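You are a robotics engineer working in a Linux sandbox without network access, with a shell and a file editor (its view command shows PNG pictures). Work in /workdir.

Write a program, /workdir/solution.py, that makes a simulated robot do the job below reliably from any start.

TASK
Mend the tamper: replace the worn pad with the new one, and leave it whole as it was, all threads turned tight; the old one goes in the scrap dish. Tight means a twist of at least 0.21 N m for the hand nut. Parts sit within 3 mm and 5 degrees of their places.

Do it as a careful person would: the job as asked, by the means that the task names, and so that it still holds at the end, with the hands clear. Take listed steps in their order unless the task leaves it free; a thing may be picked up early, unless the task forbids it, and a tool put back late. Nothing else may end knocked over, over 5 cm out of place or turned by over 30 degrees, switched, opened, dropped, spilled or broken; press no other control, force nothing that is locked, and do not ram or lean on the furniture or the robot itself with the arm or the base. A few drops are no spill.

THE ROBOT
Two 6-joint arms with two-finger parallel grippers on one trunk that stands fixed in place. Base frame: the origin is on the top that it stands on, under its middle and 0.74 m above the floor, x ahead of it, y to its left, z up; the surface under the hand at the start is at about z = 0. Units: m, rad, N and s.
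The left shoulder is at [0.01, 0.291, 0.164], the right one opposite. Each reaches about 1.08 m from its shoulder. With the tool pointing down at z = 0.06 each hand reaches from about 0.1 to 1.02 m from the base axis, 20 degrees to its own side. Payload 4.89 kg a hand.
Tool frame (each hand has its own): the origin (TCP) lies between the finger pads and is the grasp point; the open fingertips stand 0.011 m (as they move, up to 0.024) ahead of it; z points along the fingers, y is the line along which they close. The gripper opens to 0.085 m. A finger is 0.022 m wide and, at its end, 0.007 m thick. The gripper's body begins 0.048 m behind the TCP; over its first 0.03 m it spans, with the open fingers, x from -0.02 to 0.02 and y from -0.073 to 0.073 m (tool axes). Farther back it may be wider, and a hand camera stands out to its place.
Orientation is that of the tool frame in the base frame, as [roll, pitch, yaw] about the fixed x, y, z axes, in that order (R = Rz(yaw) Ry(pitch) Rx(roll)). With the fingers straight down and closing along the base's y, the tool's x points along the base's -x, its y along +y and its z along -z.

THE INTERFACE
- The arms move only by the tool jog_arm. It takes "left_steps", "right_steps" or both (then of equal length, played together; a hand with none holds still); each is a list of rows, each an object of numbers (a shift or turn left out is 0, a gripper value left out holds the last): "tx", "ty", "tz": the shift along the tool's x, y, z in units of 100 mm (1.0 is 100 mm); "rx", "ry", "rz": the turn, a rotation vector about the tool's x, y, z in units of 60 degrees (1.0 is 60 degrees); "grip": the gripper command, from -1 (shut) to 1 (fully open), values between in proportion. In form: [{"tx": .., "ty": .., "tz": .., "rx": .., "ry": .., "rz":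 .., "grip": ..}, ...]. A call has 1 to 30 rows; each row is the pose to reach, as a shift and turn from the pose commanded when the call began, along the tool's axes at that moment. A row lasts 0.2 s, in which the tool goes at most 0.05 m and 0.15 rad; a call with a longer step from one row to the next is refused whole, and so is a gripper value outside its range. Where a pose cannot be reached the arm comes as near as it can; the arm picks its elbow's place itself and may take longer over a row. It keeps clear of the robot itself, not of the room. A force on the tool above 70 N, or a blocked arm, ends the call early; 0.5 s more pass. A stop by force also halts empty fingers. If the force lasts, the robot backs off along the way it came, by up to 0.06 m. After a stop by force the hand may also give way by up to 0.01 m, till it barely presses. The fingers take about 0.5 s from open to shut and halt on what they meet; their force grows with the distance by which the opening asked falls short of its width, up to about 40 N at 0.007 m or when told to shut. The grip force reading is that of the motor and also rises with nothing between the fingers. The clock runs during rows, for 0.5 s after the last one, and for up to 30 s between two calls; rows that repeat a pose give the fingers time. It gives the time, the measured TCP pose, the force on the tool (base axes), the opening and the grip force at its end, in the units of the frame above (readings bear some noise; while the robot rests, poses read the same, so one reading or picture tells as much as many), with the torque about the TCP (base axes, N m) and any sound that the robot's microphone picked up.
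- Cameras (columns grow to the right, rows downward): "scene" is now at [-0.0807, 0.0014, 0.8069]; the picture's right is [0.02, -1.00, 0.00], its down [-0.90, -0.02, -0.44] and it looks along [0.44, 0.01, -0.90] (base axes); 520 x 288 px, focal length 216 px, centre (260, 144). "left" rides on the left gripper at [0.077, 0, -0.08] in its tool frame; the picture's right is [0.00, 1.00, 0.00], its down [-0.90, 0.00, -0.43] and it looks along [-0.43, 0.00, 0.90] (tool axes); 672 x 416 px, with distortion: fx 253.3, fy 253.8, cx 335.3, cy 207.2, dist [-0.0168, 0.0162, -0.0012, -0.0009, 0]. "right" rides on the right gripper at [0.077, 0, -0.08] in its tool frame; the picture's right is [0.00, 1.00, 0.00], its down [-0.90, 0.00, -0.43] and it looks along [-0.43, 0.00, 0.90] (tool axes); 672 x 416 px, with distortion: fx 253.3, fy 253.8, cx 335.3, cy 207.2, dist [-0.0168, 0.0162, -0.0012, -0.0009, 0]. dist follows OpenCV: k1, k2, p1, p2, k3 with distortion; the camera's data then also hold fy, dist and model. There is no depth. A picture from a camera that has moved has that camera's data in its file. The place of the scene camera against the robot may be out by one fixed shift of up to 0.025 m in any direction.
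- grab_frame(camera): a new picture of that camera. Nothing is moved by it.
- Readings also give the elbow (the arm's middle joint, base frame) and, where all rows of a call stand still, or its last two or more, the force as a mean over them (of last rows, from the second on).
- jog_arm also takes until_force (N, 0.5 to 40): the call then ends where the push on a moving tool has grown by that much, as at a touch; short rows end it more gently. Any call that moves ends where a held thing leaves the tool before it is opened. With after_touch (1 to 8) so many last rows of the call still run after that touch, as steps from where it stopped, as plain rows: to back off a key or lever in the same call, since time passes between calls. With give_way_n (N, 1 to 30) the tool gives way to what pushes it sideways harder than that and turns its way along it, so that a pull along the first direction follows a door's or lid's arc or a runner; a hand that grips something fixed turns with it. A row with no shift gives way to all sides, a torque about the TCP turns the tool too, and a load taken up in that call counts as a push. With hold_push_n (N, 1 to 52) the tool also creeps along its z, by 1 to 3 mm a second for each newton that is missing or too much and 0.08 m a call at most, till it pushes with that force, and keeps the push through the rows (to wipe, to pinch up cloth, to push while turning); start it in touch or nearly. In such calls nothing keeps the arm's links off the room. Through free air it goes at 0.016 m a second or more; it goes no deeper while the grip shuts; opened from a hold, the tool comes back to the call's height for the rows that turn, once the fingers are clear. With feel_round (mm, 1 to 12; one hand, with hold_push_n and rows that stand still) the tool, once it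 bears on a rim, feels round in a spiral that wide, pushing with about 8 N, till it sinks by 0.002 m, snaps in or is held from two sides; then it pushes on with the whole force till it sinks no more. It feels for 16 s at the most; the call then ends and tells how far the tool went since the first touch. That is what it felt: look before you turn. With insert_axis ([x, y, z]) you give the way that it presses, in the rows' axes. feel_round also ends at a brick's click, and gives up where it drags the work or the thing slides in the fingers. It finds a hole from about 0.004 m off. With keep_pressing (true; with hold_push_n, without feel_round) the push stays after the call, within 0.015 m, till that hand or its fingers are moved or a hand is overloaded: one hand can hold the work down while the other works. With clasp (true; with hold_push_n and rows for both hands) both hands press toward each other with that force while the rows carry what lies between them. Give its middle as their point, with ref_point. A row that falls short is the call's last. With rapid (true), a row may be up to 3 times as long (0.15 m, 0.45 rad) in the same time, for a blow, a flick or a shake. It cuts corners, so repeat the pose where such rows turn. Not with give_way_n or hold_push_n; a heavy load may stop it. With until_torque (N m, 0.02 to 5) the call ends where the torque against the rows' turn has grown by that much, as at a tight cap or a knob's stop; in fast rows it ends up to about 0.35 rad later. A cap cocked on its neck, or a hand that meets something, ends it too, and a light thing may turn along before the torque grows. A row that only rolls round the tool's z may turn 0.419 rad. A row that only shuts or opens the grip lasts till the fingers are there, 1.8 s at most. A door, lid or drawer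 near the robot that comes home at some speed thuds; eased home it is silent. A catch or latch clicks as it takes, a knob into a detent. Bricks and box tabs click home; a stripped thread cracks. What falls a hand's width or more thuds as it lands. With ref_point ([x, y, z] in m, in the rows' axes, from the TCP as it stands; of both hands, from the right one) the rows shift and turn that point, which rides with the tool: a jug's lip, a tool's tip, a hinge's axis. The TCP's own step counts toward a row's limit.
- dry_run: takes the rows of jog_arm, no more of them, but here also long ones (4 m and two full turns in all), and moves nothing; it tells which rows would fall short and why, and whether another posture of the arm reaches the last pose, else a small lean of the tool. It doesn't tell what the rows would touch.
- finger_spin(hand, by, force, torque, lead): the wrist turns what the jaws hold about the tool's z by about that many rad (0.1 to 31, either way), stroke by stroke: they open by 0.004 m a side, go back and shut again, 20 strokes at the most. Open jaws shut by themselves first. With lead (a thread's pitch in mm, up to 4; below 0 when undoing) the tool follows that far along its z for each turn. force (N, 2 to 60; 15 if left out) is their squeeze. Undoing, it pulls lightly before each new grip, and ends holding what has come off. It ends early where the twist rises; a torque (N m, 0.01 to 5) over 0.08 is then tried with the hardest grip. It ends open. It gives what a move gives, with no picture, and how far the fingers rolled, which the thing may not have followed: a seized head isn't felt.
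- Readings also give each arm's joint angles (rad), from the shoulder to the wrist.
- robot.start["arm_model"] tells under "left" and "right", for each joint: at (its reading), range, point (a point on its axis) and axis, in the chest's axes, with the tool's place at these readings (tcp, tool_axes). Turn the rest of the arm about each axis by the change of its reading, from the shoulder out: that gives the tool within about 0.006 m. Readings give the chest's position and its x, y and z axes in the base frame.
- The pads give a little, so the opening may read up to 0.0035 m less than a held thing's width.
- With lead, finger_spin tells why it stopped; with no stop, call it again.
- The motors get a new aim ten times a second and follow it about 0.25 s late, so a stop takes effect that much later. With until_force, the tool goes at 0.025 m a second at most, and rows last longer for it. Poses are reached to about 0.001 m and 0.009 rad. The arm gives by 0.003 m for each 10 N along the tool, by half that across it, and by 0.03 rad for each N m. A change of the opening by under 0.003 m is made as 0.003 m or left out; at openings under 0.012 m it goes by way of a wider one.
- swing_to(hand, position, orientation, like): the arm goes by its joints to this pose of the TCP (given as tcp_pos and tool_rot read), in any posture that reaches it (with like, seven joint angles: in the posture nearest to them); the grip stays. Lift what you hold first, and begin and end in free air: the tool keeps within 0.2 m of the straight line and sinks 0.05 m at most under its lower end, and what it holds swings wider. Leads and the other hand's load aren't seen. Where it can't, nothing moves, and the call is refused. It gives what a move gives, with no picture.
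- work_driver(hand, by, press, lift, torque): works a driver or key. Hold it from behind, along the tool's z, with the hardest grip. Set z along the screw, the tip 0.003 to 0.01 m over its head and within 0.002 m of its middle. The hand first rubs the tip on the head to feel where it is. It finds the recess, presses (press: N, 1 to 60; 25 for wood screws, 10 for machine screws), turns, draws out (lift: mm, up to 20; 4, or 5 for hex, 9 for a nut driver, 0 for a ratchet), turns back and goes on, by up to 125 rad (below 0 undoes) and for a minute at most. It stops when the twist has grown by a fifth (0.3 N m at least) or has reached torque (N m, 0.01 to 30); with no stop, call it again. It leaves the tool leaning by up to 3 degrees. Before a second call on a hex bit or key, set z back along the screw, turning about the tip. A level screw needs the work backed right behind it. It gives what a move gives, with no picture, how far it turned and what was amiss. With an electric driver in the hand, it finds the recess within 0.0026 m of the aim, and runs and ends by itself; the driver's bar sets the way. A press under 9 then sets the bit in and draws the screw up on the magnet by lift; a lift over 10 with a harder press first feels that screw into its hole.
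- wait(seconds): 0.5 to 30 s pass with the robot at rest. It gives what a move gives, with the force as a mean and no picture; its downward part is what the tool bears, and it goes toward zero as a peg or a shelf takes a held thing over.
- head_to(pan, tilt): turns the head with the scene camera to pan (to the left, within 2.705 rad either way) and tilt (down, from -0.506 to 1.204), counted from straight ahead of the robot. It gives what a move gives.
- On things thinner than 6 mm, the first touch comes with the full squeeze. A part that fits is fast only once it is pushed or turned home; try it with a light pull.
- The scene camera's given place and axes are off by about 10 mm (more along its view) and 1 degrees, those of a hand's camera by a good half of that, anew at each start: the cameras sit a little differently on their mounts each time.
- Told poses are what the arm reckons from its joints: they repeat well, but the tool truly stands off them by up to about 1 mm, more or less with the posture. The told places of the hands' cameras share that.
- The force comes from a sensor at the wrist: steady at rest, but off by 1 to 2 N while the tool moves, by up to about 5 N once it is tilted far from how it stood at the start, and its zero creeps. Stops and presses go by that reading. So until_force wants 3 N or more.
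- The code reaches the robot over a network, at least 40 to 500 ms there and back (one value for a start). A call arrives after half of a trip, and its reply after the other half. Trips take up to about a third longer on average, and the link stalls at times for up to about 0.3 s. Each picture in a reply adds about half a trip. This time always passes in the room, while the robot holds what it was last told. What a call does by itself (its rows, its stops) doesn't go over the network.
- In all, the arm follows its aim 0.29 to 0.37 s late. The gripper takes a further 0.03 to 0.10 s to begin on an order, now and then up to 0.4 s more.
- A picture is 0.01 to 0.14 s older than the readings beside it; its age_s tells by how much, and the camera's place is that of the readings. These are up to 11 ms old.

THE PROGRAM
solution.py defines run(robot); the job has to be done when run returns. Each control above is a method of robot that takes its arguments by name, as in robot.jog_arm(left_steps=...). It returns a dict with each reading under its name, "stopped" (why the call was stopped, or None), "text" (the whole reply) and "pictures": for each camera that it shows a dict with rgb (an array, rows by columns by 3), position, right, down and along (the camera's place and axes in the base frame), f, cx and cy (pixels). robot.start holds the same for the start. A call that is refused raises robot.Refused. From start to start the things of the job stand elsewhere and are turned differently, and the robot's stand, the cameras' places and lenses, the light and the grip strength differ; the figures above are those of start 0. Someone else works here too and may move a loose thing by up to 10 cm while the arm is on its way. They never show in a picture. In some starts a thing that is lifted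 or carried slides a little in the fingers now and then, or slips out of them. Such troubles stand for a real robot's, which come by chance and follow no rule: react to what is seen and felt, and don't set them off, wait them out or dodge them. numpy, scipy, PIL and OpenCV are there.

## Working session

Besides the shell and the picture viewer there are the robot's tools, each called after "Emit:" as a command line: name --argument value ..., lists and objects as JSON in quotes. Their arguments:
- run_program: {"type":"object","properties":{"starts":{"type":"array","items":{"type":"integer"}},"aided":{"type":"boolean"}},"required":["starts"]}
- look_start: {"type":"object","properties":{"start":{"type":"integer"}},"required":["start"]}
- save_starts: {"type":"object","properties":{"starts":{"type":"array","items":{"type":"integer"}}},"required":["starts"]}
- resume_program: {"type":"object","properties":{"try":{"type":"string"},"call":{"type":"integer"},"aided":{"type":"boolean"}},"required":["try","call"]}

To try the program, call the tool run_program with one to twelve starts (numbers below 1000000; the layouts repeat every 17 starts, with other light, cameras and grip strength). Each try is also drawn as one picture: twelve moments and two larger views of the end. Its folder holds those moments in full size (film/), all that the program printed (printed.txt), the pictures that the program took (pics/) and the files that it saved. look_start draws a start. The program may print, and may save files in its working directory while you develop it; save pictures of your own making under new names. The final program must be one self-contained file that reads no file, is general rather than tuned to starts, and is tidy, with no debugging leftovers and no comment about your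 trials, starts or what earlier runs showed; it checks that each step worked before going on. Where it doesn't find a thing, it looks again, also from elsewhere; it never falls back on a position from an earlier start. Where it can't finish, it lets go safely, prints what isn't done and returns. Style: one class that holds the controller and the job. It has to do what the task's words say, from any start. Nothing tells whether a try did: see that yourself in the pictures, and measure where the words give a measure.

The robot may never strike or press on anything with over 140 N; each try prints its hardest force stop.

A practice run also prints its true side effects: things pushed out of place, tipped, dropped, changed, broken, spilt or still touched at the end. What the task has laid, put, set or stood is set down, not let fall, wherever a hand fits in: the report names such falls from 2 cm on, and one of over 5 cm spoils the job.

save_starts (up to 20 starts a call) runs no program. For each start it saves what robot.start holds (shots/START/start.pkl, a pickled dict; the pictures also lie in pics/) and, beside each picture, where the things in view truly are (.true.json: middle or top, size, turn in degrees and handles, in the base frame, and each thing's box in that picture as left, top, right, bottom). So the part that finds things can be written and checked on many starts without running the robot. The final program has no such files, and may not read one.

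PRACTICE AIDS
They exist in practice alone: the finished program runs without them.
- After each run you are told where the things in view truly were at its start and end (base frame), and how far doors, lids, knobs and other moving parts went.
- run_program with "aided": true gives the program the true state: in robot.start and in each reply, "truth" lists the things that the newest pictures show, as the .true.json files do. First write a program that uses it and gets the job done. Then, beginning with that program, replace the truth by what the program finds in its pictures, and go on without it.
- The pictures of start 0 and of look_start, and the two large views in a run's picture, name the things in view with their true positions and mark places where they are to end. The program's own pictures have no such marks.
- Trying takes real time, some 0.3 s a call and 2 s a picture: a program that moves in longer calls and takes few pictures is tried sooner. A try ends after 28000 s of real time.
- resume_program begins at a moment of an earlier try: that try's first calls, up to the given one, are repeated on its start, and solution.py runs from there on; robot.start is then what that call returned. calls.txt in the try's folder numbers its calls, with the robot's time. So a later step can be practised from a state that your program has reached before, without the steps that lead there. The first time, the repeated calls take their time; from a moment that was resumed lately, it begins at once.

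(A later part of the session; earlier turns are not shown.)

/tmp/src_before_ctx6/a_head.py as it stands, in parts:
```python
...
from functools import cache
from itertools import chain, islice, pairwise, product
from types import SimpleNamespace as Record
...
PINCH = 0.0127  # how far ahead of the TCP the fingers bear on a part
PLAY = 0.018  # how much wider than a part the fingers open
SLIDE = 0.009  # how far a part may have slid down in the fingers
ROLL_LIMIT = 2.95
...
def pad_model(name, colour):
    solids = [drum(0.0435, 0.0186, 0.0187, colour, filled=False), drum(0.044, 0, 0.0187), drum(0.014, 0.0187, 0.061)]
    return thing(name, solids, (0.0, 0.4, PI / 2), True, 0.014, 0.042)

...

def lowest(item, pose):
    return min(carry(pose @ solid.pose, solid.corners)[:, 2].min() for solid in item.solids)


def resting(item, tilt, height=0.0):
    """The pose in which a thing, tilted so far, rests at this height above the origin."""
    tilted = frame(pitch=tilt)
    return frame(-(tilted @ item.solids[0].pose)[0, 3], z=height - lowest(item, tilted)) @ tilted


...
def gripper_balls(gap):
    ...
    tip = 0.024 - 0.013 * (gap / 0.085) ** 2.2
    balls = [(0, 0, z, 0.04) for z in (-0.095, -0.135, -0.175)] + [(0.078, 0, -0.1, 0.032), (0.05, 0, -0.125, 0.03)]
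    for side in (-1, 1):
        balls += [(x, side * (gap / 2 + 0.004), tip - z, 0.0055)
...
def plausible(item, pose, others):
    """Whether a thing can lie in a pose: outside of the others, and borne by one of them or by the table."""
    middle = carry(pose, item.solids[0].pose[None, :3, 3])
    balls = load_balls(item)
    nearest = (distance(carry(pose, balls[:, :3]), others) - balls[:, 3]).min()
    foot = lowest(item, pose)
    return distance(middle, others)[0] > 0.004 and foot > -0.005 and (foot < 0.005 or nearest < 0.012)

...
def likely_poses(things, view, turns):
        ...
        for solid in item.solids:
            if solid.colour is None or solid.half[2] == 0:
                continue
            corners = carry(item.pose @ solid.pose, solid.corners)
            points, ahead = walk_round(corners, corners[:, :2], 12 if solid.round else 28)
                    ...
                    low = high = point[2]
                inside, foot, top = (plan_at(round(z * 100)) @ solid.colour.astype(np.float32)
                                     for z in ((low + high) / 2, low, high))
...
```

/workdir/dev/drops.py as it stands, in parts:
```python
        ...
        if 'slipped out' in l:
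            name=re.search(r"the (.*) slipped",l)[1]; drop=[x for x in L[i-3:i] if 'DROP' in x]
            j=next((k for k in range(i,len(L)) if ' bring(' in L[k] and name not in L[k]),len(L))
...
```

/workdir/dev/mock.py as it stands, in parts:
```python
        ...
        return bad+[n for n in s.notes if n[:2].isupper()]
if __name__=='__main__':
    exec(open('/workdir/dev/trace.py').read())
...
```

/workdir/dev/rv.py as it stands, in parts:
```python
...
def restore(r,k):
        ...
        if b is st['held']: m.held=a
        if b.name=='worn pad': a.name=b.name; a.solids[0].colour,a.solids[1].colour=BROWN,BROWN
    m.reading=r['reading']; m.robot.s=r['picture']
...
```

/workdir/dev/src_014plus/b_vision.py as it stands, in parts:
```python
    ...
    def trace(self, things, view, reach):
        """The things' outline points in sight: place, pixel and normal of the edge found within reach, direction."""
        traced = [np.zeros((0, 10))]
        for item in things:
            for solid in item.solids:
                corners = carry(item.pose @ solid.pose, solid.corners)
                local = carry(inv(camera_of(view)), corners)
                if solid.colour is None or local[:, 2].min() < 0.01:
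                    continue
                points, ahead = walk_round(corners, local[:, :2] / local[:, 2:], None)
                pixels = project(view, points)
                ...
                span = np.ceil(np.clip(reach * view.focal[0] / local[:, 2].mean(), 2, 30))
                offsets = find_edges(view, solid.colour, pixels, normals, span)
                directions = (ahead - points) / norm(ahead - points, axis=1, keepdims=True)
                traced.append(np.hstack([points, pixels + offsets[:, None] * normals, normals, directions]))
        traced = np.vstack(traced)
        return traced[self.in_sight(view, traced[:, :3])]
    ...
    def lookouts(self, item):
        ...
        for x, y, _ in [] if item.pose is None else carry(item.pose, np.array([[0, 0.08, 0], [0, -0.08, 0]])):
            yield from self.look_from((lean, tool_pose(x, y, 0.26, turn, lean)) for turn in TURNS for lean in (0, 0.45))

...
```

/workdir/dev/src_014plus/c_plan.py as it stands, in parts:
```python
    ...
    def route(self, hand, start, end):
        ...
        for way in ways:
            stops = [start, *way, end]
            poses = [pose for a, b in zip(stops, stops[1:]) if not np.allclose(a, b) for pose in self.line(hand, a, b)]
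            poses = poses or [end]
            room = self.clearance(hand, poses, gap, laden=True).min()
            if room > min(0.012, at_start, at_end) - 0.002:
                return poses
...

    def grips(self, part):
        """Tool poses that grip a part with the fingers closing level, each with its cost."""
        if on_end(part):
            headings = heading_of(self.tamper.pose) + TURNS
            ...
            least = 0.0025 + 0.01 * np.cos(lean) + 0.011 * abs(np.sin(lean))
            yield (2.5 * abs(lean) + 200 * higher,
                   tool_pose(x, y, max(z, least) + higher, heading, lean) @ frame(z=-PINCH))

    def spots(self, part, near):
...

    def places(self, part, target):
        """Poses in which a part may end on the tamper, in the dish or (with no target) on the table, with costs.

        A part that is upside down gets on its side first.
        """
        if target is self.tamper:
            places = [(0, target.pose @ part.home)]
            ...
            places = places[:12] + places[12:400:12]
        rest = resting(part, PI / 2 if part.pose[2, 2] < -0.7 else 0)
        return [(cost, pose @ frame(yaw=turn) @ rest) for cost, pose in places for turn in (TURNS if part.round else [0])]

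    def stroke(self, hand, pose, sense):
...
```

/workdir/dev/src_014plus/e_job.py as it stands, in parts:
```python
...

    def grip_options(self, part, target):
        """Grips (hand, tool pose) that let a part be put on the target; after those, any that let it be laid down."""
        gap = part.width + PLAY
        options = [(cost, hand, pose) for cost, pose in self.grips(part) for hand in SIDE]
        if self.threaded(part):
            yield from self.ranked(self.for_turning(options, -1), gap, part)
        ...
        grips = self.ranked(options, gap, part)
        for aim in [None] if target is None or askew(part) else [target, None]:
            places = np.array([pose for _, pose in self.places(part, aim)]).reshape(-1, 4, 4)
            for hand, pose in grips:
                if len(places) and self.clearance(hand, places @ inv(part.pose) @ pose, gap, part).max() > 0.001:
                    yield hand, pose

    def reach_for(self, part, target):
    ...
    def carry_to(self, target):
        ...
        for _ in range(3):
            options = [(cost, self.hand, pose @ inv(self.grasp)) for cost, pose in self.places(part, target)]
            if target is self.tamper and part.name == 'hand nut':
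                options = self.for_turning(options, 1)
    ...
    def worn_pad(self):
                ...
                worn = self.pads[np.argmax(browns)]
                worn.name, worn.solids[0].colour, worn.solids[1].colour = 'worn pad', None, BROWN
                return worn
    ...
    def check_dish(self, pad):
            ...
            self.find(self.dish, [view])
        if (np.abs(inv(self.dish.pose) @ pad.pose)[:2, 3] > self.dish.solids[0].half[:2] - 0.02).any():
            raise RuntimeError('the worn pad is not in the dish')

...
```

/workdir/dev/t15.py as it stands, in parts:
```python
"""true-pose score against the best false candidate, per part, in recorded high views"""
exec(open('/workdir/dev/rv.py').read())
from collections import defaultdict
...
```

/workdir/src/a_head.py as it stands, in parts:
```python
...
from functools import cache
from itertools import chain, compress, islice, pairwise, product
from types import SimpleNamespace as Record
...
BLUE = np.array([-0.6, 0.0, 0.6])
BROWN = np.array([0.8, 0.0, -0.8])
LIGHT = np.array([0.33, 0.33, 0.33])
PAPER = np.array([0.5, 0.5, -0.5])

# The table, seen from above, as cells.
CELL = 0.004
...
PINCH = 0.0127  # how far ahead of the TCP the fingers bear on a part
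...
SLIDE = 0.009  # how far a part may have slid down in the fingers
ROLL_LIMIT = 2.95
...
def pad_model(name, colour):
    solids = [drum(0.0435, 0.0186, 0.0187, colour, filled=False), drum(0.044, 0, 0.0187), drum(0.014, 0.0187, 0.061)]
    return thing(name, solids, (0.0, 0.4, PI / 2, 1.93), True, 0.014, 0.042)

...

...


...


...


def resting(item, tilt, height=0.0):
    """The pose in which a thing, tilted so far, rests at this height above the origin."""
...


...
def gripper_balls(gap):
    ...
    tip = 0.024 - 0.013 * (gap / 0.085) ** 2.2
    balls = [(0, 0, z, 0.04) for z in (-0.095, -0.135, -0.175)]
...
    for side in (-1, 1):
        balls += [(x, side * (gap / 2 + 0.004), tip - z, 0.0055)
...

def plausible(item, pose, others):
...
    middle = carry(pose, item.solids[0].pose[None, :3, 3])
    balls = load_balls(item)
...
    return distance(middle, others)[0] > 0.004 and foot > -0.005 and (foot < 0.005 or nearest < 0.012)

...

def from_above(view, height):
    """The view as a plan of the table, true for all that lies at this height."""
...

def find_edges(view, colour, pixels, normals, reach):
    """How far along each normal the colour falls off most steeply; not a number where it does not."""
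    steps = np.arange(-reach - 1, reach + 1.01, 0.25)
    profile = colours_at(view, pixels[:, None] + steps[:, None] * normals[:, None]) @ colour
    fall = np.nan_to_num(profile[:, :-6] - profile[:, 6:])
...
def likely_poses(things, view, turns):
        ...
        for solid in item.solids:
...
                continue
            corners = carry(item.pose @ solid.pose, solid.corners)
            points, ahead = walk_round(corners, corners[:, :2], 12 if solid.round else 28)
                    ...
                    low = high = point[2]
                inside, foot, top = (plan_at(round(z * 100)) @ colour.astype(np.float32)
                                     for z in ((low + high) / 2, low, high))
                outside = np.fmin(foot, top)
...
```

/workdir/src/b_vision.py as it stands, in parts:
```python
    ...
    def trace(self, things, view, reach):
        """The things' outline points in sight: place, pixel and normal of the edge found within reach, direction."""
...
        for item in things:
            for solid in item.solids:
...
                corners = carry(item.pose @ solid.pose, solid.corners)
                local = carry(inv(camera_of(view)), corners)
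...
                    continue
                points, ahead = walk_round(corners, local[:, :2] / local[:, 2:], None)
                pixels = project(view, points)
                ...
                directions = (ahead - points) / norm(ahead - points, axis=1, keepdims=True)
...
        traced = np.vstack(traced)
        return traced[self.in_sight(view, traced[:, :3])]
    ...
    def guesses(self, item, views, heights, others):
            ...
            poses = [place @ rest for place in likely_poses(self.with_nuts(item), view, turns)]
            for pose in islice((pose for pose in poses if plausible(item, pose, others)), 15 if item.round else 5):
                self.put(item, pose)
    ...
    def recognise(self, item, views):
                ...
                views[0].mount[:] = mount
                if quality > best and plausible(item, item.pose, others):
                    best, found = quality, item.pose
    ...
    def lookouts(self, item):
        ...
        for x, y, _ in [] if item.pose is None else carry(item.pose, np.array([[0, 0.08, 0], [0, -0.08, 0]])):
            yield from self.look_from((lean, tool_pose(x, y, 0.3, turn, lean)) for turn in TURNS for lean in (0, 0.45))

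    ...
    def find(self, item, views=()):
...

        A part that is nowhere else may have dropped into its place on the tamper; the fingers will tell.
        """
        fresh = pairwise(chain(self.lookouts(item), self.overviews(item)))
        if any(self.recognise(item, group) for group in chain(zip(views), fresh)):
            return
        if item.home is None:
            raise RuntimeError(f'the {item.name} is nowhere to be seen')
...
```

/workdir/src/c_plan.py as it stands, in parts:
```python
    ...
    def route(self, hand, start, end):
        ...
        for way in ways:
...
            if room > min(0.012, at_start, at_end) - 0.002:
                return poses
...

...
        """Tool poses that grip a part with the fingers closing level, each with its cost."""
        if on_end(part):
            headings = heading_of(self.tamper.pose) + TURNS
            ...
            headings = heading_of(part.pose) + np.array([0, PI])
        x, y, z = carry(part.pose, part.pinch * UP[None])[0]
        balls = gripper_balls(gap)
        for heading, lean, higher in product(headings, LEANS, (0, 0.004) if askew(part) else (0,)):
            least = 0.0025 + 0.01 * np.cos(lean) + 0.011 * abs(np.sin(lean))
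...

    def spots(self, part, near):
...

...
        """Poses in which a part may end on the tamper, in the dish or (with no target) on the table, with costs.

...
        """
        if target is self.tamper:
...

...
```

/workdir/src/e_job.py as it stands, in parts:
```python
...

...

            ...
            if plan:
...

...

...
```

```bash
cd /workdir; cp -r src /tmp/src_before_ctx6; cp -r src dev/src_014plus; cat > /tmp/e1.py <<'EOF'
exec(open('/workdir/dev/ed.py').read())
edit('/workdir/src/a_head.py',[
("""PLAY = 0.018  # how much wider than a part the fingers open
""","""PLAY, LEAST_PLAY = 0.018, 0.006  # how much wider than a part the fingers open
"""),
("(0.0, 0.4, PI / 2), True, 0.014, 0.042)","(0.0, 0.4, PI / 2, 1.93), True, 0.014, 0.042)"),
('''def lowest(item, pose):
    return min(carry(pose @ solid.pose, solid.corners)[:, 2].min() for solid in item.solids)


def resting(item, tilt, height=0.0):
    """The pose in which a thing, tilted so far, rests at this height above the origin."""
    tilted = frame(pitch=tilt)
    return frame(-(tilted @ item.solids[0].pose)[0, 3], z=height - lowest(item, tilted)) @ tilted
''','''def stances(part):
    """The tilts at which a part may be set down: upright and, for one that has toppled, on its side."""
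    return [0.0] if upright(part) else [0.0, max(tilt for tilt in part.tilts if tilt < PI)]


def colour_of(item, solid):
    """The colour in which a solid's outline shows, if any. A toppled part shows as a whole."""
    return item.solids[0].colour if solid.filled and item.round and not upright(item) else solid.colour


def bounds(item, pose):
    corners = np.vstack([carry(pose @ solid.pose, solid.corners) for solid in item.solids])
    return corners.min(0), corners.max(0)


def resting(item, tilt, height=0.0):
    """The pose in which a thing, tilted so far, rests at this height above the origin."""
    low, high = bounds(item, frame(pitch=tilt))
    return frame(-(low[0] + high[0]) / 2, z=height - low[2], pitch=tilt)
'''),
("""    balls = [(0, 0, z, 0.04) for z in (-0.095, -0.135, -0.175)] + [(0.078, 0, -0.1, 0.032), (0.05, 0, -0.125, 0.03)]
""","""    balls = [(0, 0, z, 0.04) for z in (-0.095, -0.135, -0.175)]
    balls += [(0.078, 0, -0.1, 0.032), (0.05, 0, -0.125, 0.03), (-0.04, 0, -0.097, 0.023)]
"""),
('''    """Whether a thing can lie in a pose: outside of the others, and borne by one of them or by the table."""
    middle = carry(pose, item.solids[0].pose[None, :3, 3])
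    balls = load_balls(item)
    nearest = (distance(carry(pose, balls[:, :3]), others) - balls[:, 3]).min()
    foot = lowest(item, pose)
''','''    """Whether a thing can lie in a pose: outside of the others, and borne by a level one of them or by the table."""
    middle = carry(pose, item.solids[0].pose[None, :3, 3])
    balls = load_balls(item)
    level = [other for other in others if other.name not in ('leaflet', 'robot')]
    nearest = (distance(carry(pose, balls[:, :3]), level) - balls[:, 3]).min()
    foot = bounds(item, pose)[0][2]
'''),
("""            if solid.colour is None or solid.half[2] == 0:
                continue
""","""            colour = colour_of(item, solid)
            if colour is None or solid.half[2] == 0:
                continue
"""),
("plan_at(round(z * 100)) @ solid.colour.astype(np.float32)","plan_at(round(z * 100)) @ colour.astype(np.float32)"),
])
edit('/workdir/src/b_vision.py',[
("""        traced = [np.zeros((0, 10))]
        for item in things:
            for solid in item.solids:
                corners = carry(item.pose @ solid.pose, solid.corners)
                local = carry(inv(camera_of(view)), corners)
                if solid.colour is None or local[:, 2].min() < 0.01:
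                    continue
""","""        traced, eye = [np.zeros((0, 10))], camera_of(view)[:3, 3]
        for item in things:
            for solid in item.solids:
                colour = colour_of(item, solid)
                corners = carry(item.pose @ solid.pose, solid.corners)
                local = carry(inv(camera_of(view)), corners)
                if colour is None or local[:, 2].min() < 0.01:
                    continue
"""),
("find_edges(view, solid.colour, pixels","find_edges(view, colour, pixels"),
("""                traced.append(np.hstack([points, pixels + offsets[:, None] * normals, normals, directions]))
""","""                alike = [other for other in item.solids if other is not solid and colour_of(item, other) is colour]
                merged = hidden(2 * points - eye, eye, [Record(solids=alike, pose=item.pose)])
                traced.append(np.hstack([points, pixels + offsets[:, None] * normals, normals, directions])[~merged])
"""),
("tool_pose(x, y, 0.26, turn, lean)","tool_pose(x, y, 0.3, turn, lean)"),
])
edit('/workdir/src/c_plan.py',[
("""            stops = [start, *way, end]
            poses = [pose for a, b in zip(stops, stops[1:]) if not np.allclose(a, b) for pose in self.line(hand, a, b)]
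            poses = poses or [end]
            room = self.clearance(hand, poses, gap, laden=True).min()
""","""            legs = [(a, b) for a, b in pairwise([start, *way, end]) if not np.allclose(a, b)] or [(start, end)]
            poses = [pose for a, b in legs for pose in (*self.line(hand, a, b), b)][:-1]
            passed = [pose for a, b in legs for pose in self.line(hand, a, b, 0.012)]
            room = self.clearance(hand, passed, gap, laden=True).min()
"""),
('''    def grips(self, part):
        """Tool poses that grip a part with the fingers closing level, each with its cost."""
''','''    def grips(self, part, gap):
        """Tool poses that grip a part with the fingers closing level, each with its cost."""
'''),
("""        x, y, z = carry(part.pose, part.pinch * UP[None])[0]
""","""        x, y, z = carry(part.pose, part.pinch * UP[None])[0]
        balls = gripper_balls(gap)
"""),
("""            yield (2.5 * abs(lean) + 200 * higher,
                   tool_pose(x, y, max(z, least) + higher, heading, lean) @ frame(z=-PINCH))
""","""            pose = tool_pose(x, y, max(z, least) + higher, heading, lean) @ frame(z=-PINCH)
            if (distance(carry(pose, balls[:, :3]), [part]) > balls[:, 3]).all():
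                yield 2.5 * abs(lean) + 200 * higher, pose
"""),
('''    def places(self, part, target):
        """Poses in which a part may end on the tamper, in the dish or (with no target) on the table, with costs.

        A part that is upside down gets on its side first.
        """
''','''    def places(self, part, target, tilt):
        """Poses in which a part may end on the tamper, in the dish or (with no target) on the table, with costs.

        A part that is laid on its side on the table is left with room to take it again from its top end.
        """
'''),
("""        rest = resting(part, PI / 2 if part.pose[2, 2] < -0.7 else 0)
        return [(cost, pose @ frame(yaw=turn) @ rest) for cost, pose in places for turn in (TURNS if part.round else [0])]
""","""        places = [(cost, pose @ frame(yaw=turn)) for cost, pose in places for turn in (TURNS if part.round else [0])]
        if places and tilt and target is None:
            regrips = [pose @ tool_pose(0.02, 0, 0.025, PI, max(LEANS)) for _, pose in places]
            room = np.maximum(*(self.clearance(hand, regrips, part.width + PLAY, part) for hand in SIDE))
            places = compress(places, room > 0.005)
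        rest = resting(part, tilt)
        return [(cost + 4 * tilt, pose @ rest) for cost, pose in places]
"""),
])
edit('/workdir/src/a_head.py',[("import chain, islice,","import chain, compress, islice,")])
edit('/workdir/src/e_job.py',[
('''    def grip_options(self, part, target):
        """Grips (hand, tool pose) that let a part be put on the target; after those, any that let it be laid down."""
        gap = part.width + PLAY
        options = [(cost, hand, pose) for cost, pose in self.grips(part) for hand in SIDE]
''','''    def grip_options(self, part, target, gap):
        """Grips (hand, tool pose) that let a part be put on the target; after those, any that let it be laid down."""
        options = [(cost, hand, pose) for cost, pose in self.grips(part, gap) for hand in SIDE]
'''),
("""        for aim in [None] if target is None or askew(part) else [target, None]:
            places = np.array([pose for _, pose in self.places(part, aim)]).reshape(-1, 4, 4)
            for hand, pose in grips:
                if len(places) and self.clearance(hand, places @ inv(part.pose) @ pose, gap, part).max() > 0.001:
                    yield hand, pose
""","""        aims = [None] if target is None or target is self.tamper and askew(part) else [target, None]
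        for aim, tilt in product(aims, stances(part)):
            moves = np.array([pose @ inv(part.pose) for _, pose in self.places(part, aim, tilt)])
            for hand, pose in grips:
                if len(moves) and self.clearance(hand, moves @ pose, part.width + PLAY, part).max() > 0.001:
                    yield hand, pose

    def go_over(self, part, target):
        \"\"\"Go high above a grip for a part. Gives its tool pose and the opening that there is room for, or None.\"\"\"
        for gap in (part.width + PLAY, part.width + LEAST_PLAY):
            plan = self.approach((hand, [raised(pose, to=LOOK_HEIGHT), pose])
                                 for hand, pose in self.grip_options(part, target, gap))
            if plan:
                return plan[1], gap
        return None, None
"""),
("""            plan = self.approach((hand, [raised(pose, to=LOOK_HEIGHT), pose])
                                 for hand, pose in self.grip_options(part, target))
            if plan is None:
                self.find(base)
                continue
            grip = inv(part.pose) @ plan[1]
            self.set_gap(part.width + PLAY)
            if self.close_in(base, self.lifted(part, plan[1])) is not None:
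                break
""","""            pose, gap = self.go_over(part, target)
            if pose is None:
                self.find(base)
                continue
            grip = inv(part.pose) @ pose
            self.set_gap(part.width + PLAY)
            if self.close_in(base, self.lifted(part, pose)) is not None:
                break
"""),
("""        pose = part.pose @ grip
        self.settle(""","""        pose = part.pose @ grip
        if gap < part.width + PLAY:
            self.set_gap(gap)
        self.settle("""),
("""            options = [(cost, self.hand, pose @ inv(self.grasp)) for cost, pose in self.places(part, target)]
""","""            options = [(cost, self.hand, pose @ inv(self.grasp))
                       for tilt in stances(part) for cost, pose in self.places(part, target, tilt)]
"""),
("""worn.name, worn.solids[0].colour, worn.solids[1].colour = 'worn pad', None, BROWN""",
 """worn.name, worn.solids[0].colour, worn.solids[1].colour = 'worn pad', BROWN, BROWN"""),
("""        if (np.abs(inv(self.dish.pose) @ pad.pose)[:2, 3] > self.dish.solids[0].half[:2] - 0.02).any():
""","""        if (np.abs(bounds(pad, inv(self.dish.pose) @ pad.pose))[:, :2] > self.dish.solids[0].half[:2] + 0.002).any():
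"""),
])
edit('/workdir/dev/rv.py',[("a.solids[1].colour=None,BROWN","a.solids[1].colour=BROWN,BROWN")])
EOF
python3 /tmp/e1.py && python3 dev/build.py; cat dev/t15.py
```

```text
1294 lines
"""true-pose score against the best false candidate, per part, in recorded high views"""
exec(open('/workdir/dev/rv.py').read())
from collections import defaultdict
rng=np.random.default_rng(0); D=defaultdict(list); t0=time.time()
for k in map(int,sys.argv[1].split(',')):
    R=[r for r in records('012_start%d'%k) if len(r['state']['calibrated'])==2 and r['state']['held'] is None and r['reading'][r['state']['hand']+'_tcp_pos'][2]>.23]
    seen=defaultdict(int)
    for i in rng.permutation(len(R)):
        r=R[i]; m,v=restore(r,k)
        for p in m.parts+[m.dish]:
            if p.on_tamper is not None or p.pose is None or seen[p.name]>=int(sys.argv[2]) or norm(p.pose[:2,3]-v.tool[:2,3])>.16 or p.pose[2,3]>.001: continue
            T=[t for t in r['truth'] if t['name'].split()[-1]==p.name.split()[-1] and 'centre' in t and norm(np.array(t['centre'][:2])-p.pose[:2,3])<.005]
            if not T or m.in_sight(v,carry(p.pose,np.array([[0,0,.07]]))).mean()<1: continue
            seen[p.name]+=1; P=p.pose.copy(); true,false=0,0
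            others=[o for o in m.known() if o is not p and (p.width or o.on_tamper is None)]
            p.good_fit=0
            for h in m.guesses(p,[v],[0.0],others):
                if plausible(p,p.pose,others):
                    q=m.refine(p,[v],.012)
                    if not plausible(p,p.pose,others): continue
                    if norm(p.pose[:2,3]-P[:2,3])<.006 and upright(p): true=max(true,q)
                    elif norm(p.pose[:2,3]-P[:2,3])>.025: false=max(false,q-.1*(not upright(p)))
            p.pose=P; D[p.name].append((true,false,k))
for n,v in D.items():
    print(n,'true',*['%.2f'%a for a in sorted(a for a,_,_ in v)][:14],'| false',*['%.2f'%a for a in sorted((b for _,b,_ in v),reverse=True)][:8],'n',len(v))
print(time.time()-t0)
```

```bash
cd /workdir; cat > dev/t17.py <<'EOF'
"""recognition of dropped parts in recorded view pairs: t17.py RUN START,START [max pairs per drop]"""
exec(open('/workdir/dev/rv.py').read())
import re
def mid(p): return carry(p.pose,np.mean(bounds(p,np.eye(4)),0)[None])[0]
for k in sys.argv[2].split(','):
    run='%s_start%s'%(sys.argv[1],k); L=open('/workdir/runs/%s/log.txt'%run).read().split('\n'); R=list(records(run))
    looks=[]; n=0; name=None
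    for l in L:
        g=re.search(r'LOOK (\d+)',l)
        if g: looks.append(int(g[1]))
        g=re.search(r'the (.*) slipped',l)
        if g: name=g[1]; n=0
        g=re.search(r'recognise\((.*), \[view view\]\) -> (\w+) (.*)',l)
        if g and g[1]==name and n<int(sys.argv[3]):
            n+=1; a,b=looks[-2:]
            _,v1=restore(R[a],int(k)); m,v2=restore(R[b],int(k))
            P=[p for p in m.parts if p.name==name and p.on_tamper is None]
            T=[t for t in (R[b]['truth'] or [])+(R[a]['truth'] or []) if 'centre' in t and t['name']==name.replace('new ','')]
            # the truth that no other known part explains
            def loose(p): return min([norm(mid(p)[:2]-t['centre'][:2]) for t in T]+[9])
            if not P: continue
            p=max(P,key=loose)
            T=[t for t in T if all(norm(mid(o)-t['centre'])>.012 for o in m.parts if o is not p and o.pose is not None and o.name.split()[-1]==name.split()[-1])]
            t0=time.time(); ok=m.recognise(p,[v1,v2]); dt=time.time()-t0
            out='%s %d,%d %s was %s now %s'%(k,a,b,name,g[2],ok)
            if T:
                t=T[0]; seen=[bool(m.in_sight(v,np.array([t['centre']])+[0,0,.02])[0]) for v in (v1,v2)]
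                out+=' | true %s t%d seen %s'%(t['centre'],t['tilt'],seen)
                if ok: out+=' err %s'%np.round((mid(p)-t['centre'])*1000)
            if ok: out+=' t%.0f q%.2f'%(np.degrees(np.arccos(p.pose[2,2])),m.agreement([p],[v1,v2]))
            print(out,'%.0fs'%dt,flush=True)
EOF
(timeout 560 python3 dev/t17.py 016 53,57,59,60,61,62 2 > /tmp/a.txt 2>&1 &  timeout 560 python3 dev/t17.py 016 63,65,66,68,69,70 2 > /tmp/b.txt 2>&1; wait); cat /tmp/a.txt /tmp/b.txt
```

```text
53 42,43 worn pad was False now True | true [0.29, -0.109, 0.016] t111 seen [False, True] err [-23. 124.  22.] t4 q0.89 32s
53 43,44 worn pad was False now True | true [0.29, -0.109, 0.016] t111 seen [True, True] err [-1.  1. -0.] t110 q0.68 46s
57 31,32 hand nut was True now True | true [0.433, -0.215, 0.009] t180 seen [True, True] err [ 1. -1. -0.] t180 q0.80 6s
57 47,48 worn pad was False now False | true [0.302, 0.068, 0.026] t81 seen [False, True] 40s
57 48,49 worn pad was True now True | true [0.302, 0.068, 0.026] t81 seen [True, True] err [-72. 163.  31.] t33 q0.90 41s
59 44,45 worn pad was True now True | true [0.232, 0.001, 0.035] t19 seen [False, False] err [ 1. -3. -0.] t12 q0.87 40s
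59 54,55 new pad was True now True | true [0.2, 0.247, 0.031] t0 seen [False, False] err [ 0. -1. -1.] t0 q0.86 8s
59 84,85 hand nut was True now True | true [0.202, -0.062, 0.012] t40 seen [True, True] err [ 1.  0. -0.] t44 q0.90 7s
60 42,43 worn pad was True now True | true [0.286, -0.134, 0.031] t0 seen [False, False] err [ 0.  2. -1.] t0 q0.77 9s
60 52,53 new pad was False now False | true [0.299, 0.177, 0.022] t90 seen [True, False] 32s
60 53,54 new pad was False now False | true [0.299, 0.177, 0.022] t90 seen [False, True] 30s
60 131,132 spacer was True now True | true [0.465, -0.141, 0.011] t90 seen [True, True] err [ 2. -0.  0.] t90 q0.88 4s
60 133,134 spacer was True now True | true [0.311, 0.219, 0.012] t0 seen [False, True] err [ 1. -0.  0.] t0 q0.67 4s
61 42,43 worn pad was True now True | true [0.315, 0.157, 0.016] t111 seen [True, False] err [  7. -18.  21.] t23 q0.80 9s
61 45,46 worn pad was True now True | true [0.315, 0.157, 0.016] t111 seen [True, True] err [0. 0. 1.] t108 q0.80 40s
62 27,28 hand nut was False now False | true [0.392, -0.005, 0.015] t90 seen [True, True] 35s
62 28,29 hand nut was False now False | true [0.392, -0.005, 0.015] t90 seen [True, True] 37s
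63 33,34 top bar was False now False | true [0.402, 0.114, 0.095] t0 seen [False, False] 10s
63 34,35 top bar was True now True | true [0.402, 0.114, 0.095] t0 seen [False, True] err [-2. -1.  0.] t0 q0.88 9s
63 48,49 worn pad was True now False | true [0.269, 0.085, 0.016] t111 seen [True, True] 43s
65 44,45 worn pad was False now True | true [0.222, 0.027, 0.032] t106 seen [True, False] err [ 122. -171.   -2.] t0 q0.59 10s
65 45,46 worn pad was False now True | true [0.222, 0.027, 0.032] t106 seen [False, True] err [-0.  3. -1.] t110 q0.79 42s
66 30,31 spacer was True now True t0 q0.95 4s
66 39,40 guide bar was True now True t0 q0.87 2s
66 47,48 worn pad was True now False 45s
66 57,58 new pad was False now True t111 q0.90 9s
66 58,59 new pad was True now True t111 q0.89 8s
68 30,31 hand nut was True now True | true [0.335, -0.113, 0.009] t0 seen [True, True] err [ 2. -0. -0.] t0 q0.96 6s
68 37,38 top bar was True now True | true [0.204, 0.103, 0.007] t0 seen [True, True] err [ 1. -0.  0.] t0 q0.95 1s
68 48,49 guide bar was True now True | true [0.346, -0.034, 0.006] t180 seen [True, True] err [ 1. -0. -0.] t0 q0.92 2s
68 56,57 worn pad was False now False | true [0.321, -0.044, 0.016] t111 seen [False, False] 38s
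68 57,58 worn pad was True now True | true [0.321, -0.044, 0.016] t111 seen [False, True] err [ 1. -1.  1.] t111 q0.81 9s
69 29,30 hand nut was True now True | true [0.366, 0.248, 0.009] t0 seen [True, True] err [-0. -1. -0.] t0 q0.91 6s
69 40,41 top bar was True now True | true [0.21, -0.016, 0.007] t0 seen [True, False] err [ 1. -0.  0.] t0 q0.97 1s
69 42,43 top bar was True now True | true [0.21, -0.016, 0.007] t0 seen [True, True] err [1. 0. 0.] t0 q0.95 1s
70 29,30 hand nut was True now True | true [0.364, 0.276, 0.009] t0 seen [True, True] err [-0.  0. -0.] t0 q0.96 6s
70 36,37 hand nut was True now True | true [0.193, -0.121, 0.009] t0 seen [True, True] err [-1. -1. -0.] t0 q0.91 5s
70 47,48 spacer was False now False | true [0.32, 0.229, 0.012] t0 seen [True, True] 11s
70 48,49 spacer was True now True | true [0.32, 0.229, 0.012] t0 seen [True, True] err [-1.  0.  0.] t0 q0.79 5s
```

```bash
cd /workdir; cat > dev/t18.py <<'EOF'
"""t18.py K:a,b:name[:x,y,z,tilt] -> crops with the outline of the recognised pose, or of the best fit near a true place"""
exec(open('/workdir/dev/rv.py').read())
def mid(p): return carry(p.pose,np.mean(bounds(p,np.eye(4)),0)[None])[0]
def crop(v,m,p,size=.06):
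    c=project(v,mid(p)[None])[0]; d=norm(camera_of(v)[:3,3]-mid(p)); h=max(int(size*253/d),8)
    if not np.isfinite(c).all(): return np.zeros((300,300,3),np.uint8)
    k=150/h; M=np.array([[k,0,150-k*c[0]],[0,k,150-k*c[1]]]); im=cv2.warpAffine((v.rgb*115).clip(0,255).astype(np.uint8),M,(300,300),flags=cv2.INTER_CUBIC)
    t=m.trace([p],v,0); q=project(v,t[:,:3]); ok=norm(q-t[:,3:5],axis=1)<1.1
    for a,o in zip(q@M[:,:2].T+M[:,2],ok): cv2.circle(im,tuple(np.rint(a).astype(int)),2,(0,255,0) if o else (255,0,255),-1)
    return im[::-1,::-1].copy()
if __name__=='__main__':
  ims=[]
  for arg in sys.argv[1:]:
    k,ab,name,*true=arg.split(':'); R=list(records('016_start'+k)); a,b=map(int,ab.split(','))
    _,v1=restore(R[a],int(k)); m,v2=restore(R[b],int(k))
    p=[p for p in m.parts if name in p.name and p.on_tamper is None][-1]
    if true:
        x,y,z,tilt=map(float,true[0].split(',')); best=(-1,None); gf=p.good_fit; p.good_fit=0
        for h in TURNS:
            p.pose=frame(yaw=h,pitch=np.radians(tilt)); p.pose=frame(*(np.array([x,y,z])-mid(p)))@p.pose
            q=m.refine(p,[v1,v2],.012)
            if q>best[0]: best=(q,p.pose)
        p.pose=best[1]; p.good_fit=gf
    else: m.recognise(p,[v1,v2])
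    others=[o for o in m.known() if o is not p]
    print(arg,np.round(mid(p),3),'t%.0f'%np.degrees(np.arccos(p.pose[2,2])),[round(m.agreement([p],g),2) for g in([v1],[v2],[v1,v2])],'plausible',plausible(p,p.pose,others),[len(m.trace([p],v,0)) for v in (v1,v2)],flush=True)
    for v in(v1,v2):
        im=crop(v,m,p); cv2.putText(im,arg[:18],(3,14),0,.45,(255,255,0)); ims.append(im)
  sheet(ims,4)
EOF
timeout 560 python3 dev/t18.py 53:42,43:worn 57:48,49:worn 61:42,43:worn 65:44,45:worn 62:27,28:nut:0.392,-0.005,0.015,90 63:48,49:worn:0.269,0.085,0.016,111 70:47,48:spacer:0.32,0.229,0.012,0 60:53,54:new:0.299,0.177,0.022,90
```

```text
53:42,43:worn [0.267 0.015 0.038] t4 [np.float64(0.0), np.float64(0.89), np.float64(0.89)] plausible True [0, 47]
57:48,49:worn [0.23  0.231 0.057] t33 [np.float64(0.0), np.float64(0.9), np.float64(0.9)] plausible True [0, 54]
61:42,43:worn [0.322 0.139 0.037] t23 [np.float64(0.8), np.float64(0.0), np.float64(0.8)] plausible True [54, 0]
65:44,45:worn [ 0.344 -0.144  0.03 ] t0 [np.float64(0.56), np.float64(0.56), np.float64(0.59)] plausible True [21, 41]
62:27,28:nut:0.392,-0.005,0.015,90 [ 0.392 -0.004  0.015] t90 [np.float64(0.78), np.float64(0.58), np.float64(0.71)] plausible True [31, 49]
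63:48,49:worn:0.269,0.085,0.016,111 [0.268 0.085 0.016] t111 [np.float64(0.77), np.float64(0.85), np.float64(0.84)] plausible False [87, 69]
70:47,48:spacer:0.32,0.229,0.012,0 [0.319 0.229 0.012] t0 [np.float64(0.33), np.float64(0.63), np.float64(0.51)] plausible True [45, 47]
60:53,54:new:0.299,0.177,0.022,90 [0.299 0.178 0.022] t90 [np.float64(0.0), np.float64(0.51), np.float64(0.51)] plausible True [0, 62]
```

View /workdir/v/m.png

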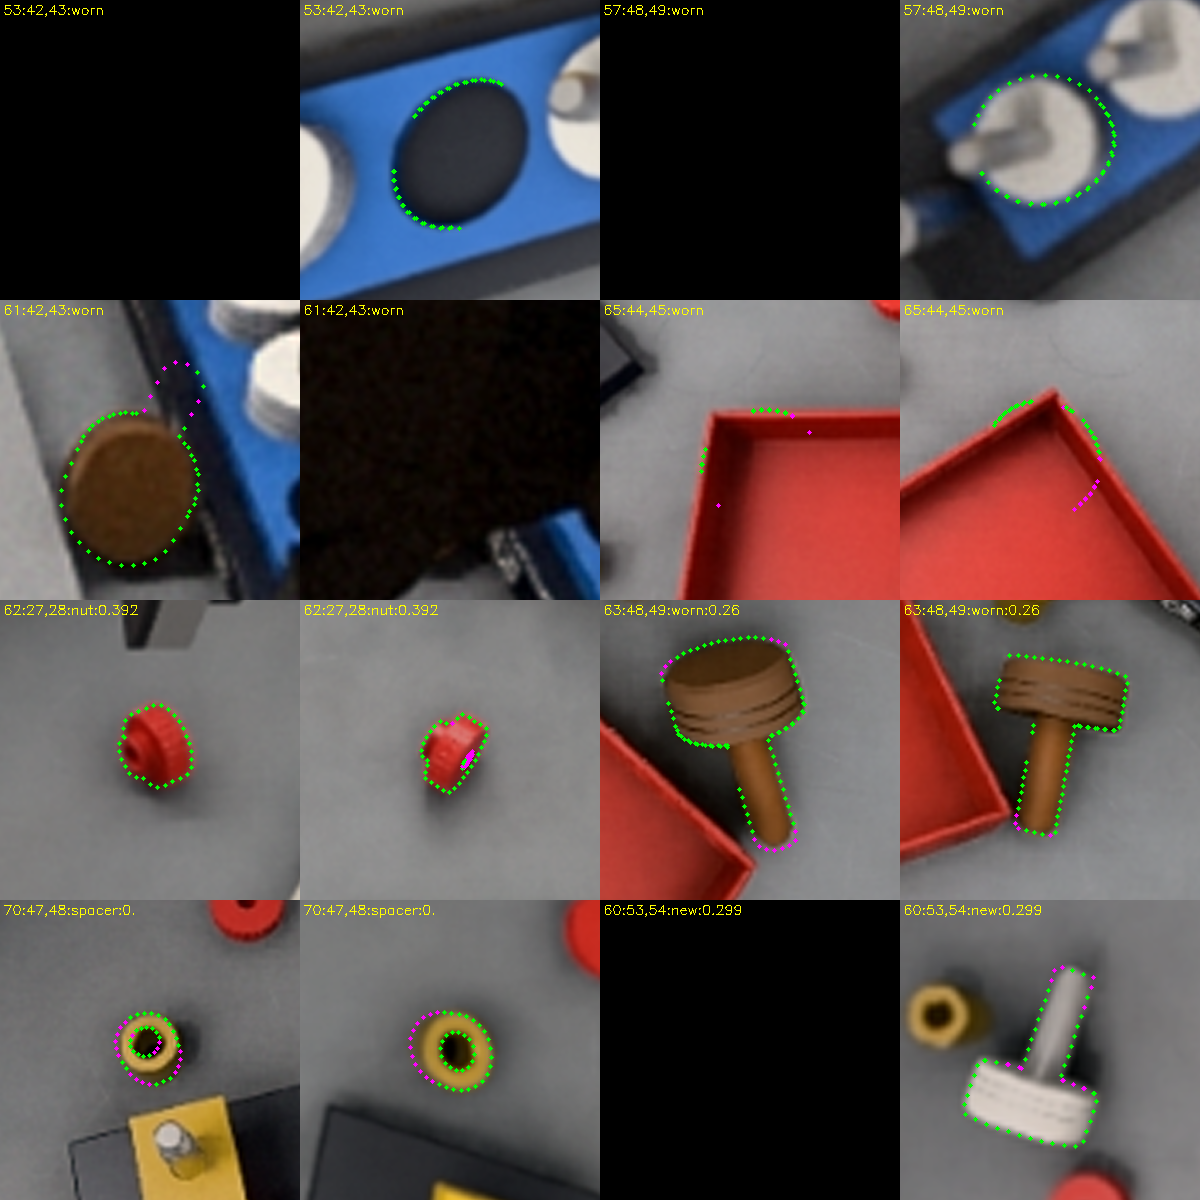

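```bash
cd /workdir; cat > /tmp/e2.py <<'EOF'
exec(open('/workdir/dev/ed.py').read())
edit('/workdir/src/a_head.py',[
("BROWN = np.array([0.8, 0.0, -0.8])\n",""),
("""    return item.solids[0].colour if solid.filled and item.round and not upright(item) else solid.colour
""","""    if item.round and not upright(item):
        return item.solids[0].colour if solid.filled else None
    return solid.colour
"""),
('''def from_above(view, height):''','''def coloured(part, pose, view):
    """Whether a view shows a part's own colour where the part would be in this pose."""
    solid = next(solid for solid in part.solids if solid.filled)
    colours = colours_at(view, project(view, carry(pose @ solid.pose, 0.7 * solid.corners))[None])[0]
    return np.mean((colours - 1) @ part.solids[0].colour > 0.1) > 0.25


def from_above(view, height):'''),
('''def plausible(item, pose, others):
    """Whether a thing can lie in a pose: outside of the others, and borne by a level one of them or by the table."""
''','''def plausible(item, pose, others, views):
    """Whether a thing can lie in a pose: outside of the others, and borne by a level one of them or by the table."""
    if item.width and not any(coloured(item, pose, view) for view in views):
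        return False
'''),
])
edit('/workdir/src/b_vision.py',[
("if plausible(item, pose, others)), 15","if plausible(item, pose, others, [view])), 15"),
("plausible(item, item.pose, others):","plausible(item, item.pose, others, views):"),
("""        if any(self.recognise(item, group) for group in chain(zip(views), fresh)):
            return
""","""        for group in chain(zip(views), fresh):
            if self.recognise(item, group) and (not askew(item) or self.recognise(item, [*self.lookouts(item)])):
                return
"""),
("""        A part that is nowhere else may have dropped""","""        One that seems to lie askew gets a closer look from both sides.
        A part that is nowhere else may have dropped"""),
])
edit('/workdir/src/e_job.py',[("'worn pad', BROWN, BROWN","'worn pad', YELLOW, YELLOW")])
edit('/workdir/dev/rv.py',[("BROWN,BROWN","YELLOW,YELLOW")])
edit('/workdir/dev/t18.py',[("plausible(p,p.pose,others)","plausible(p,p.pose,others,[v1,v2]),np.round(bounds(p,p.pose)[0][2],4),[(o.name,round(float(distance(carry(p.pose,p.solids[0].pose[None,:3,3]),[o])[0]),3)) for o in others if distance(mid(p)[None],[o])[0]<.03]")])
EOF
python3 /tmp/e2.py && python3 dev/build.py; timeout 560 python3 dev/t18.py 63:48,49:worn:0.269,0.085,0.016,111 62:27,28:nut:0.392,-0.005,0.015,90 66:47,48:worn 57:48,49:worn:0.302,0.068,0.026,81 53:43,44:worn:0.29,-0.109,0.016,111 65:45,46:worn:0.222,0.027,0.032,106; grep -n "recognise(worn" -B6 runs/016_start66/log.txt | cut -c1-170 | head -20
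```

```text
1306 lines
63:48,49:worn:0.269,0.085,0.016,111 [0.268 0.084 0.016] t111 [np.float64(0.7), np.float64(0.84), np.float64(0.8)] plausible False -0.0015 [('scrap dish', 0.003)] [72, 63]
62:27,28:nut:0.392,-0.005,0.015,90 [ 0.392 -0.005  0.015] t90 [np.float64(0.78), np.float64(0.81), np.float64(0.89)] plausible True 0.0001 [] [31, 33]
66:47,48:worn [ 0.238 -0.269  0.03 ] t0 [np.float64(0.0), np.float64(0.0), np.float64(0.0)] plausible True 0.0 [('scrap dish', 0.015)] [45, 47]
57:48,49:worn:0.302,0.068,0.026,81 [0.304 0.067 0.026] t81 [np.float64(0.35), np.float64(0.68), np.float64(0.52)] plausible True -0.0005 [('tamper', 0.013), ('pad', 0.035)] [62, 53]
53:43,44:worn:0.29,-0.109,0.016,111 [ 0.289 -0.109  0.016] t111 [np.float64(0.29), np.float64(0.35), np.float64(0.33)] plausible True -0.0015 [('tamper', 0.012), ('guide bar', 0.02)] [68, 50]
65:45,46:worn:0.222,0.027,0.032,106 [0.222 0.029 0.032] t106 [np.float64(0.29), np.float64(0.63), np.float64(0.62)] plausible True 0.0141 [('tamper', 0.013)] [21, 44]
479- 536.3    .. -> [<0.2901 -0.3292 0.2600 h90.0 t0.0>] right <0.2905 -0.3300 0.2595 h89.9 t0.1> F [0.8, -1.0, 1.5] T 0.03 g 0.032
480- 536.3    LOOK 47 call 312 
481- 536.3    approach(<generator object Mender)
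482- 536.3     in_reach([9]) -> True
483- 539.2    .. -> [<0.1856 -0.2081 0.2600 h30.0 t0.0>] right <0.1859 -0.2075 0.2605 h29.9 t0.1> F [0.8, -1.4, 1.5] T 0.04 g 0.032
484- 539.2    LOOK 48 call 315 
485: 539.2    recognise(worn pad, [view view]) -> True <0.1870 -0.1575 0.0000 h-0.0 t0.0>
```

View /workdir/v/m.png

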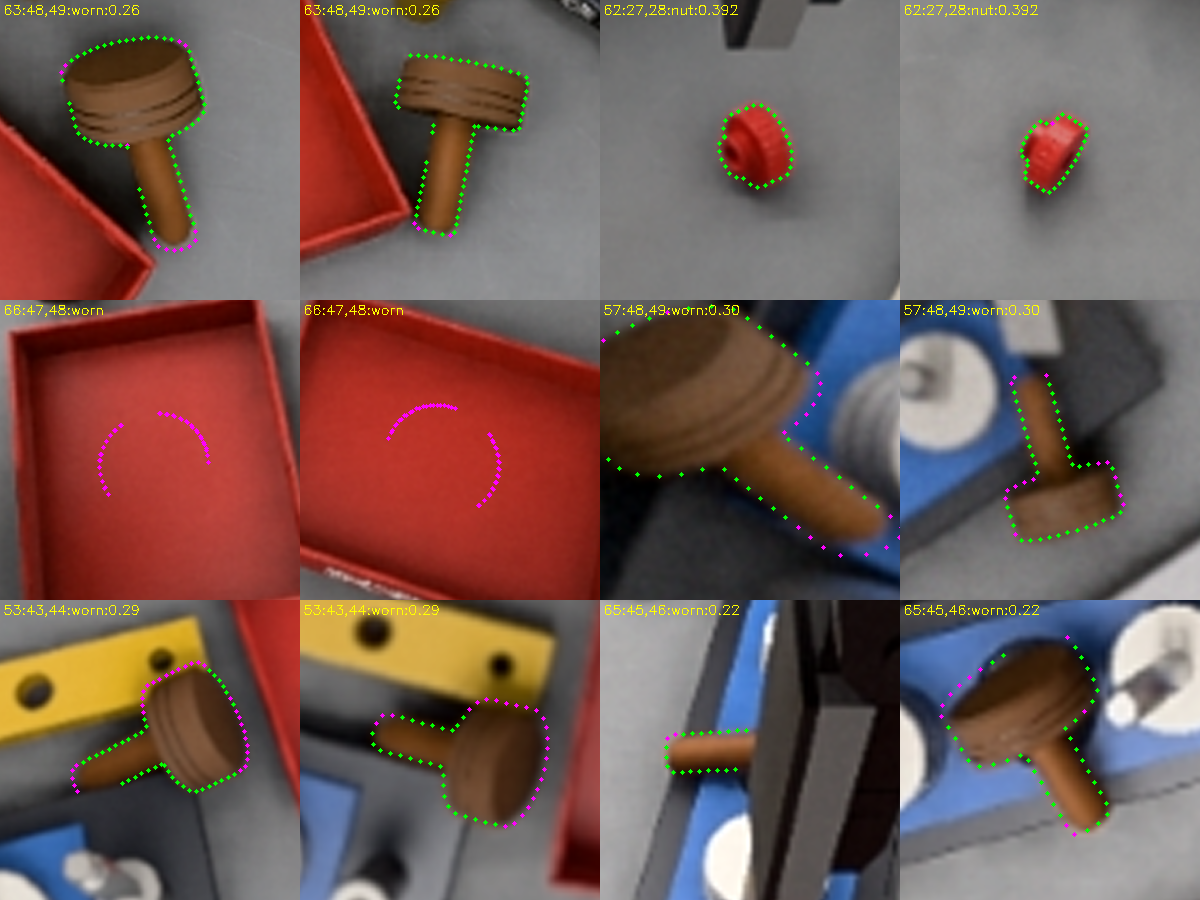

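```bash
cd /workdir; cat > /tmp/e3.py <<'EOF'
exec(open('/workdir/dev/ed.py').read())
edit('/workdir/src/a_head.py',[
("""PAPER = np.array([0.5, 0.5, -0.5])
""","""PAPER = np.array([0.5, 0.5, -0.5])
BROWN = np.array([[0.0, 1.7, -1.7], [1.5, -1.95, 0.45]])  # yellower than red, and redder than yellow
"""),
('''def coloured(part, pose, view):''','''def strength(colours, mix):
    """How much the colours have of a mix, or of the weakest of several."""
    return np.minimum.reduce([colours @ row for row in np.atleast_2d(mix).astype(np.float32)])


def coloured(part, pose, view):'''),
("np.mean((colours - 1) @ part.solids[0].colour > 0.1)","np.mean(strength(colours - 1, part.solids[0].colour) > 0.1)"),
("profile = colours_at(view, pixels[:, None] + steps[:, None] * normals[:, None]) @ colour","profile = strength(colours_at(view, pixels[:, None] + steps[:, None] * normals[:, None]), colour)"),
("(plan_at(round(z * 100)) @ colour.astype(np.float32)\n                                     for z in ((low + high) / 2, low, high))","(strength(plan_at(round(z * 100)), colour) for z in ((low + high) / 2, low, high))"),
])
edit('/workdir/src/e_job.py',[("'worn pad', YELLOW, YELLOW","'worn pad', BROWN, BROWN")])
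edit('/workdir/dev/rv.py',[("YELLOW,YELLOW","BROWN,BROWN")])
EOF
python3 /tmp/e3.py && python3 dev/build.py; timeout 560 python3 dev/t18.py 63:48,49:worn:0.269,0.085,0.016,111 61:45,46:worn:0.315,0.157,0.016,111 66:47,48:worn:0.187,-0.1575,0.0305,0 57:48,49:worn:0.302,0.068,0.026,81 53:43,44:worn:0.29,-0.109,0.016,111 65:45,46:worn:0.222,0.027,0.032,106
```

```text
1311 lines
63:48,49:worn:0.269,0.085,0.016,111 [0.268 0.084 0.016] t111 [np.float64(0.72), np.float64(0.84), np.float64(0.81)] plausible False -0.0015 [('scrap dish', 0.003)] [72, 63]
61:45,46:worn:0.315,0.157,0.016,111 [0.315 0.157 0.016] t111 [np.float64(0.74), np.float64(0.61), np.float64(0.7)] plausible True -0.0015 [('tamper', 0.03), ('top bar', 0.026)] [65, 82]
66:47,48:worn:0.187,-0.1575,0.0305,0 [ 0.186 -0.159  0.03 ] t0 [np.float64(0.2), np.float64(0.62), np.float64(0.5)] plausible True 0.0 [] [38, 71]
57:48,49:worn:0.302,0.068,0.026,81 [0.303 0.067 0.026] t81 [np.float64(0.34), np.float64(0.72), np.float64(0.53)] plausible True -0.0005 [('tamper', 0.013), ('pad', 0.035)] [62, 54]
53:43,44:worn:0.29,-0.109,0.016,111 [ 0.289 -0.108  0.016] t111 [np.float64(0.7), np.float64(0.61), np.float64(0.7)] plausible True -0.0015 [('tamper', 0.012), ('guide bar', 0.02)] [68, 50]
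65:45,46:worn:0.222,0.027,0.032,106 [0.222 0.029 0.032] t106 [np.float64(0.34), np.float64(0.63), np.float64(0.62)] plausible True 0.0141 [('tamper', 0.013)] [22, 45]
```

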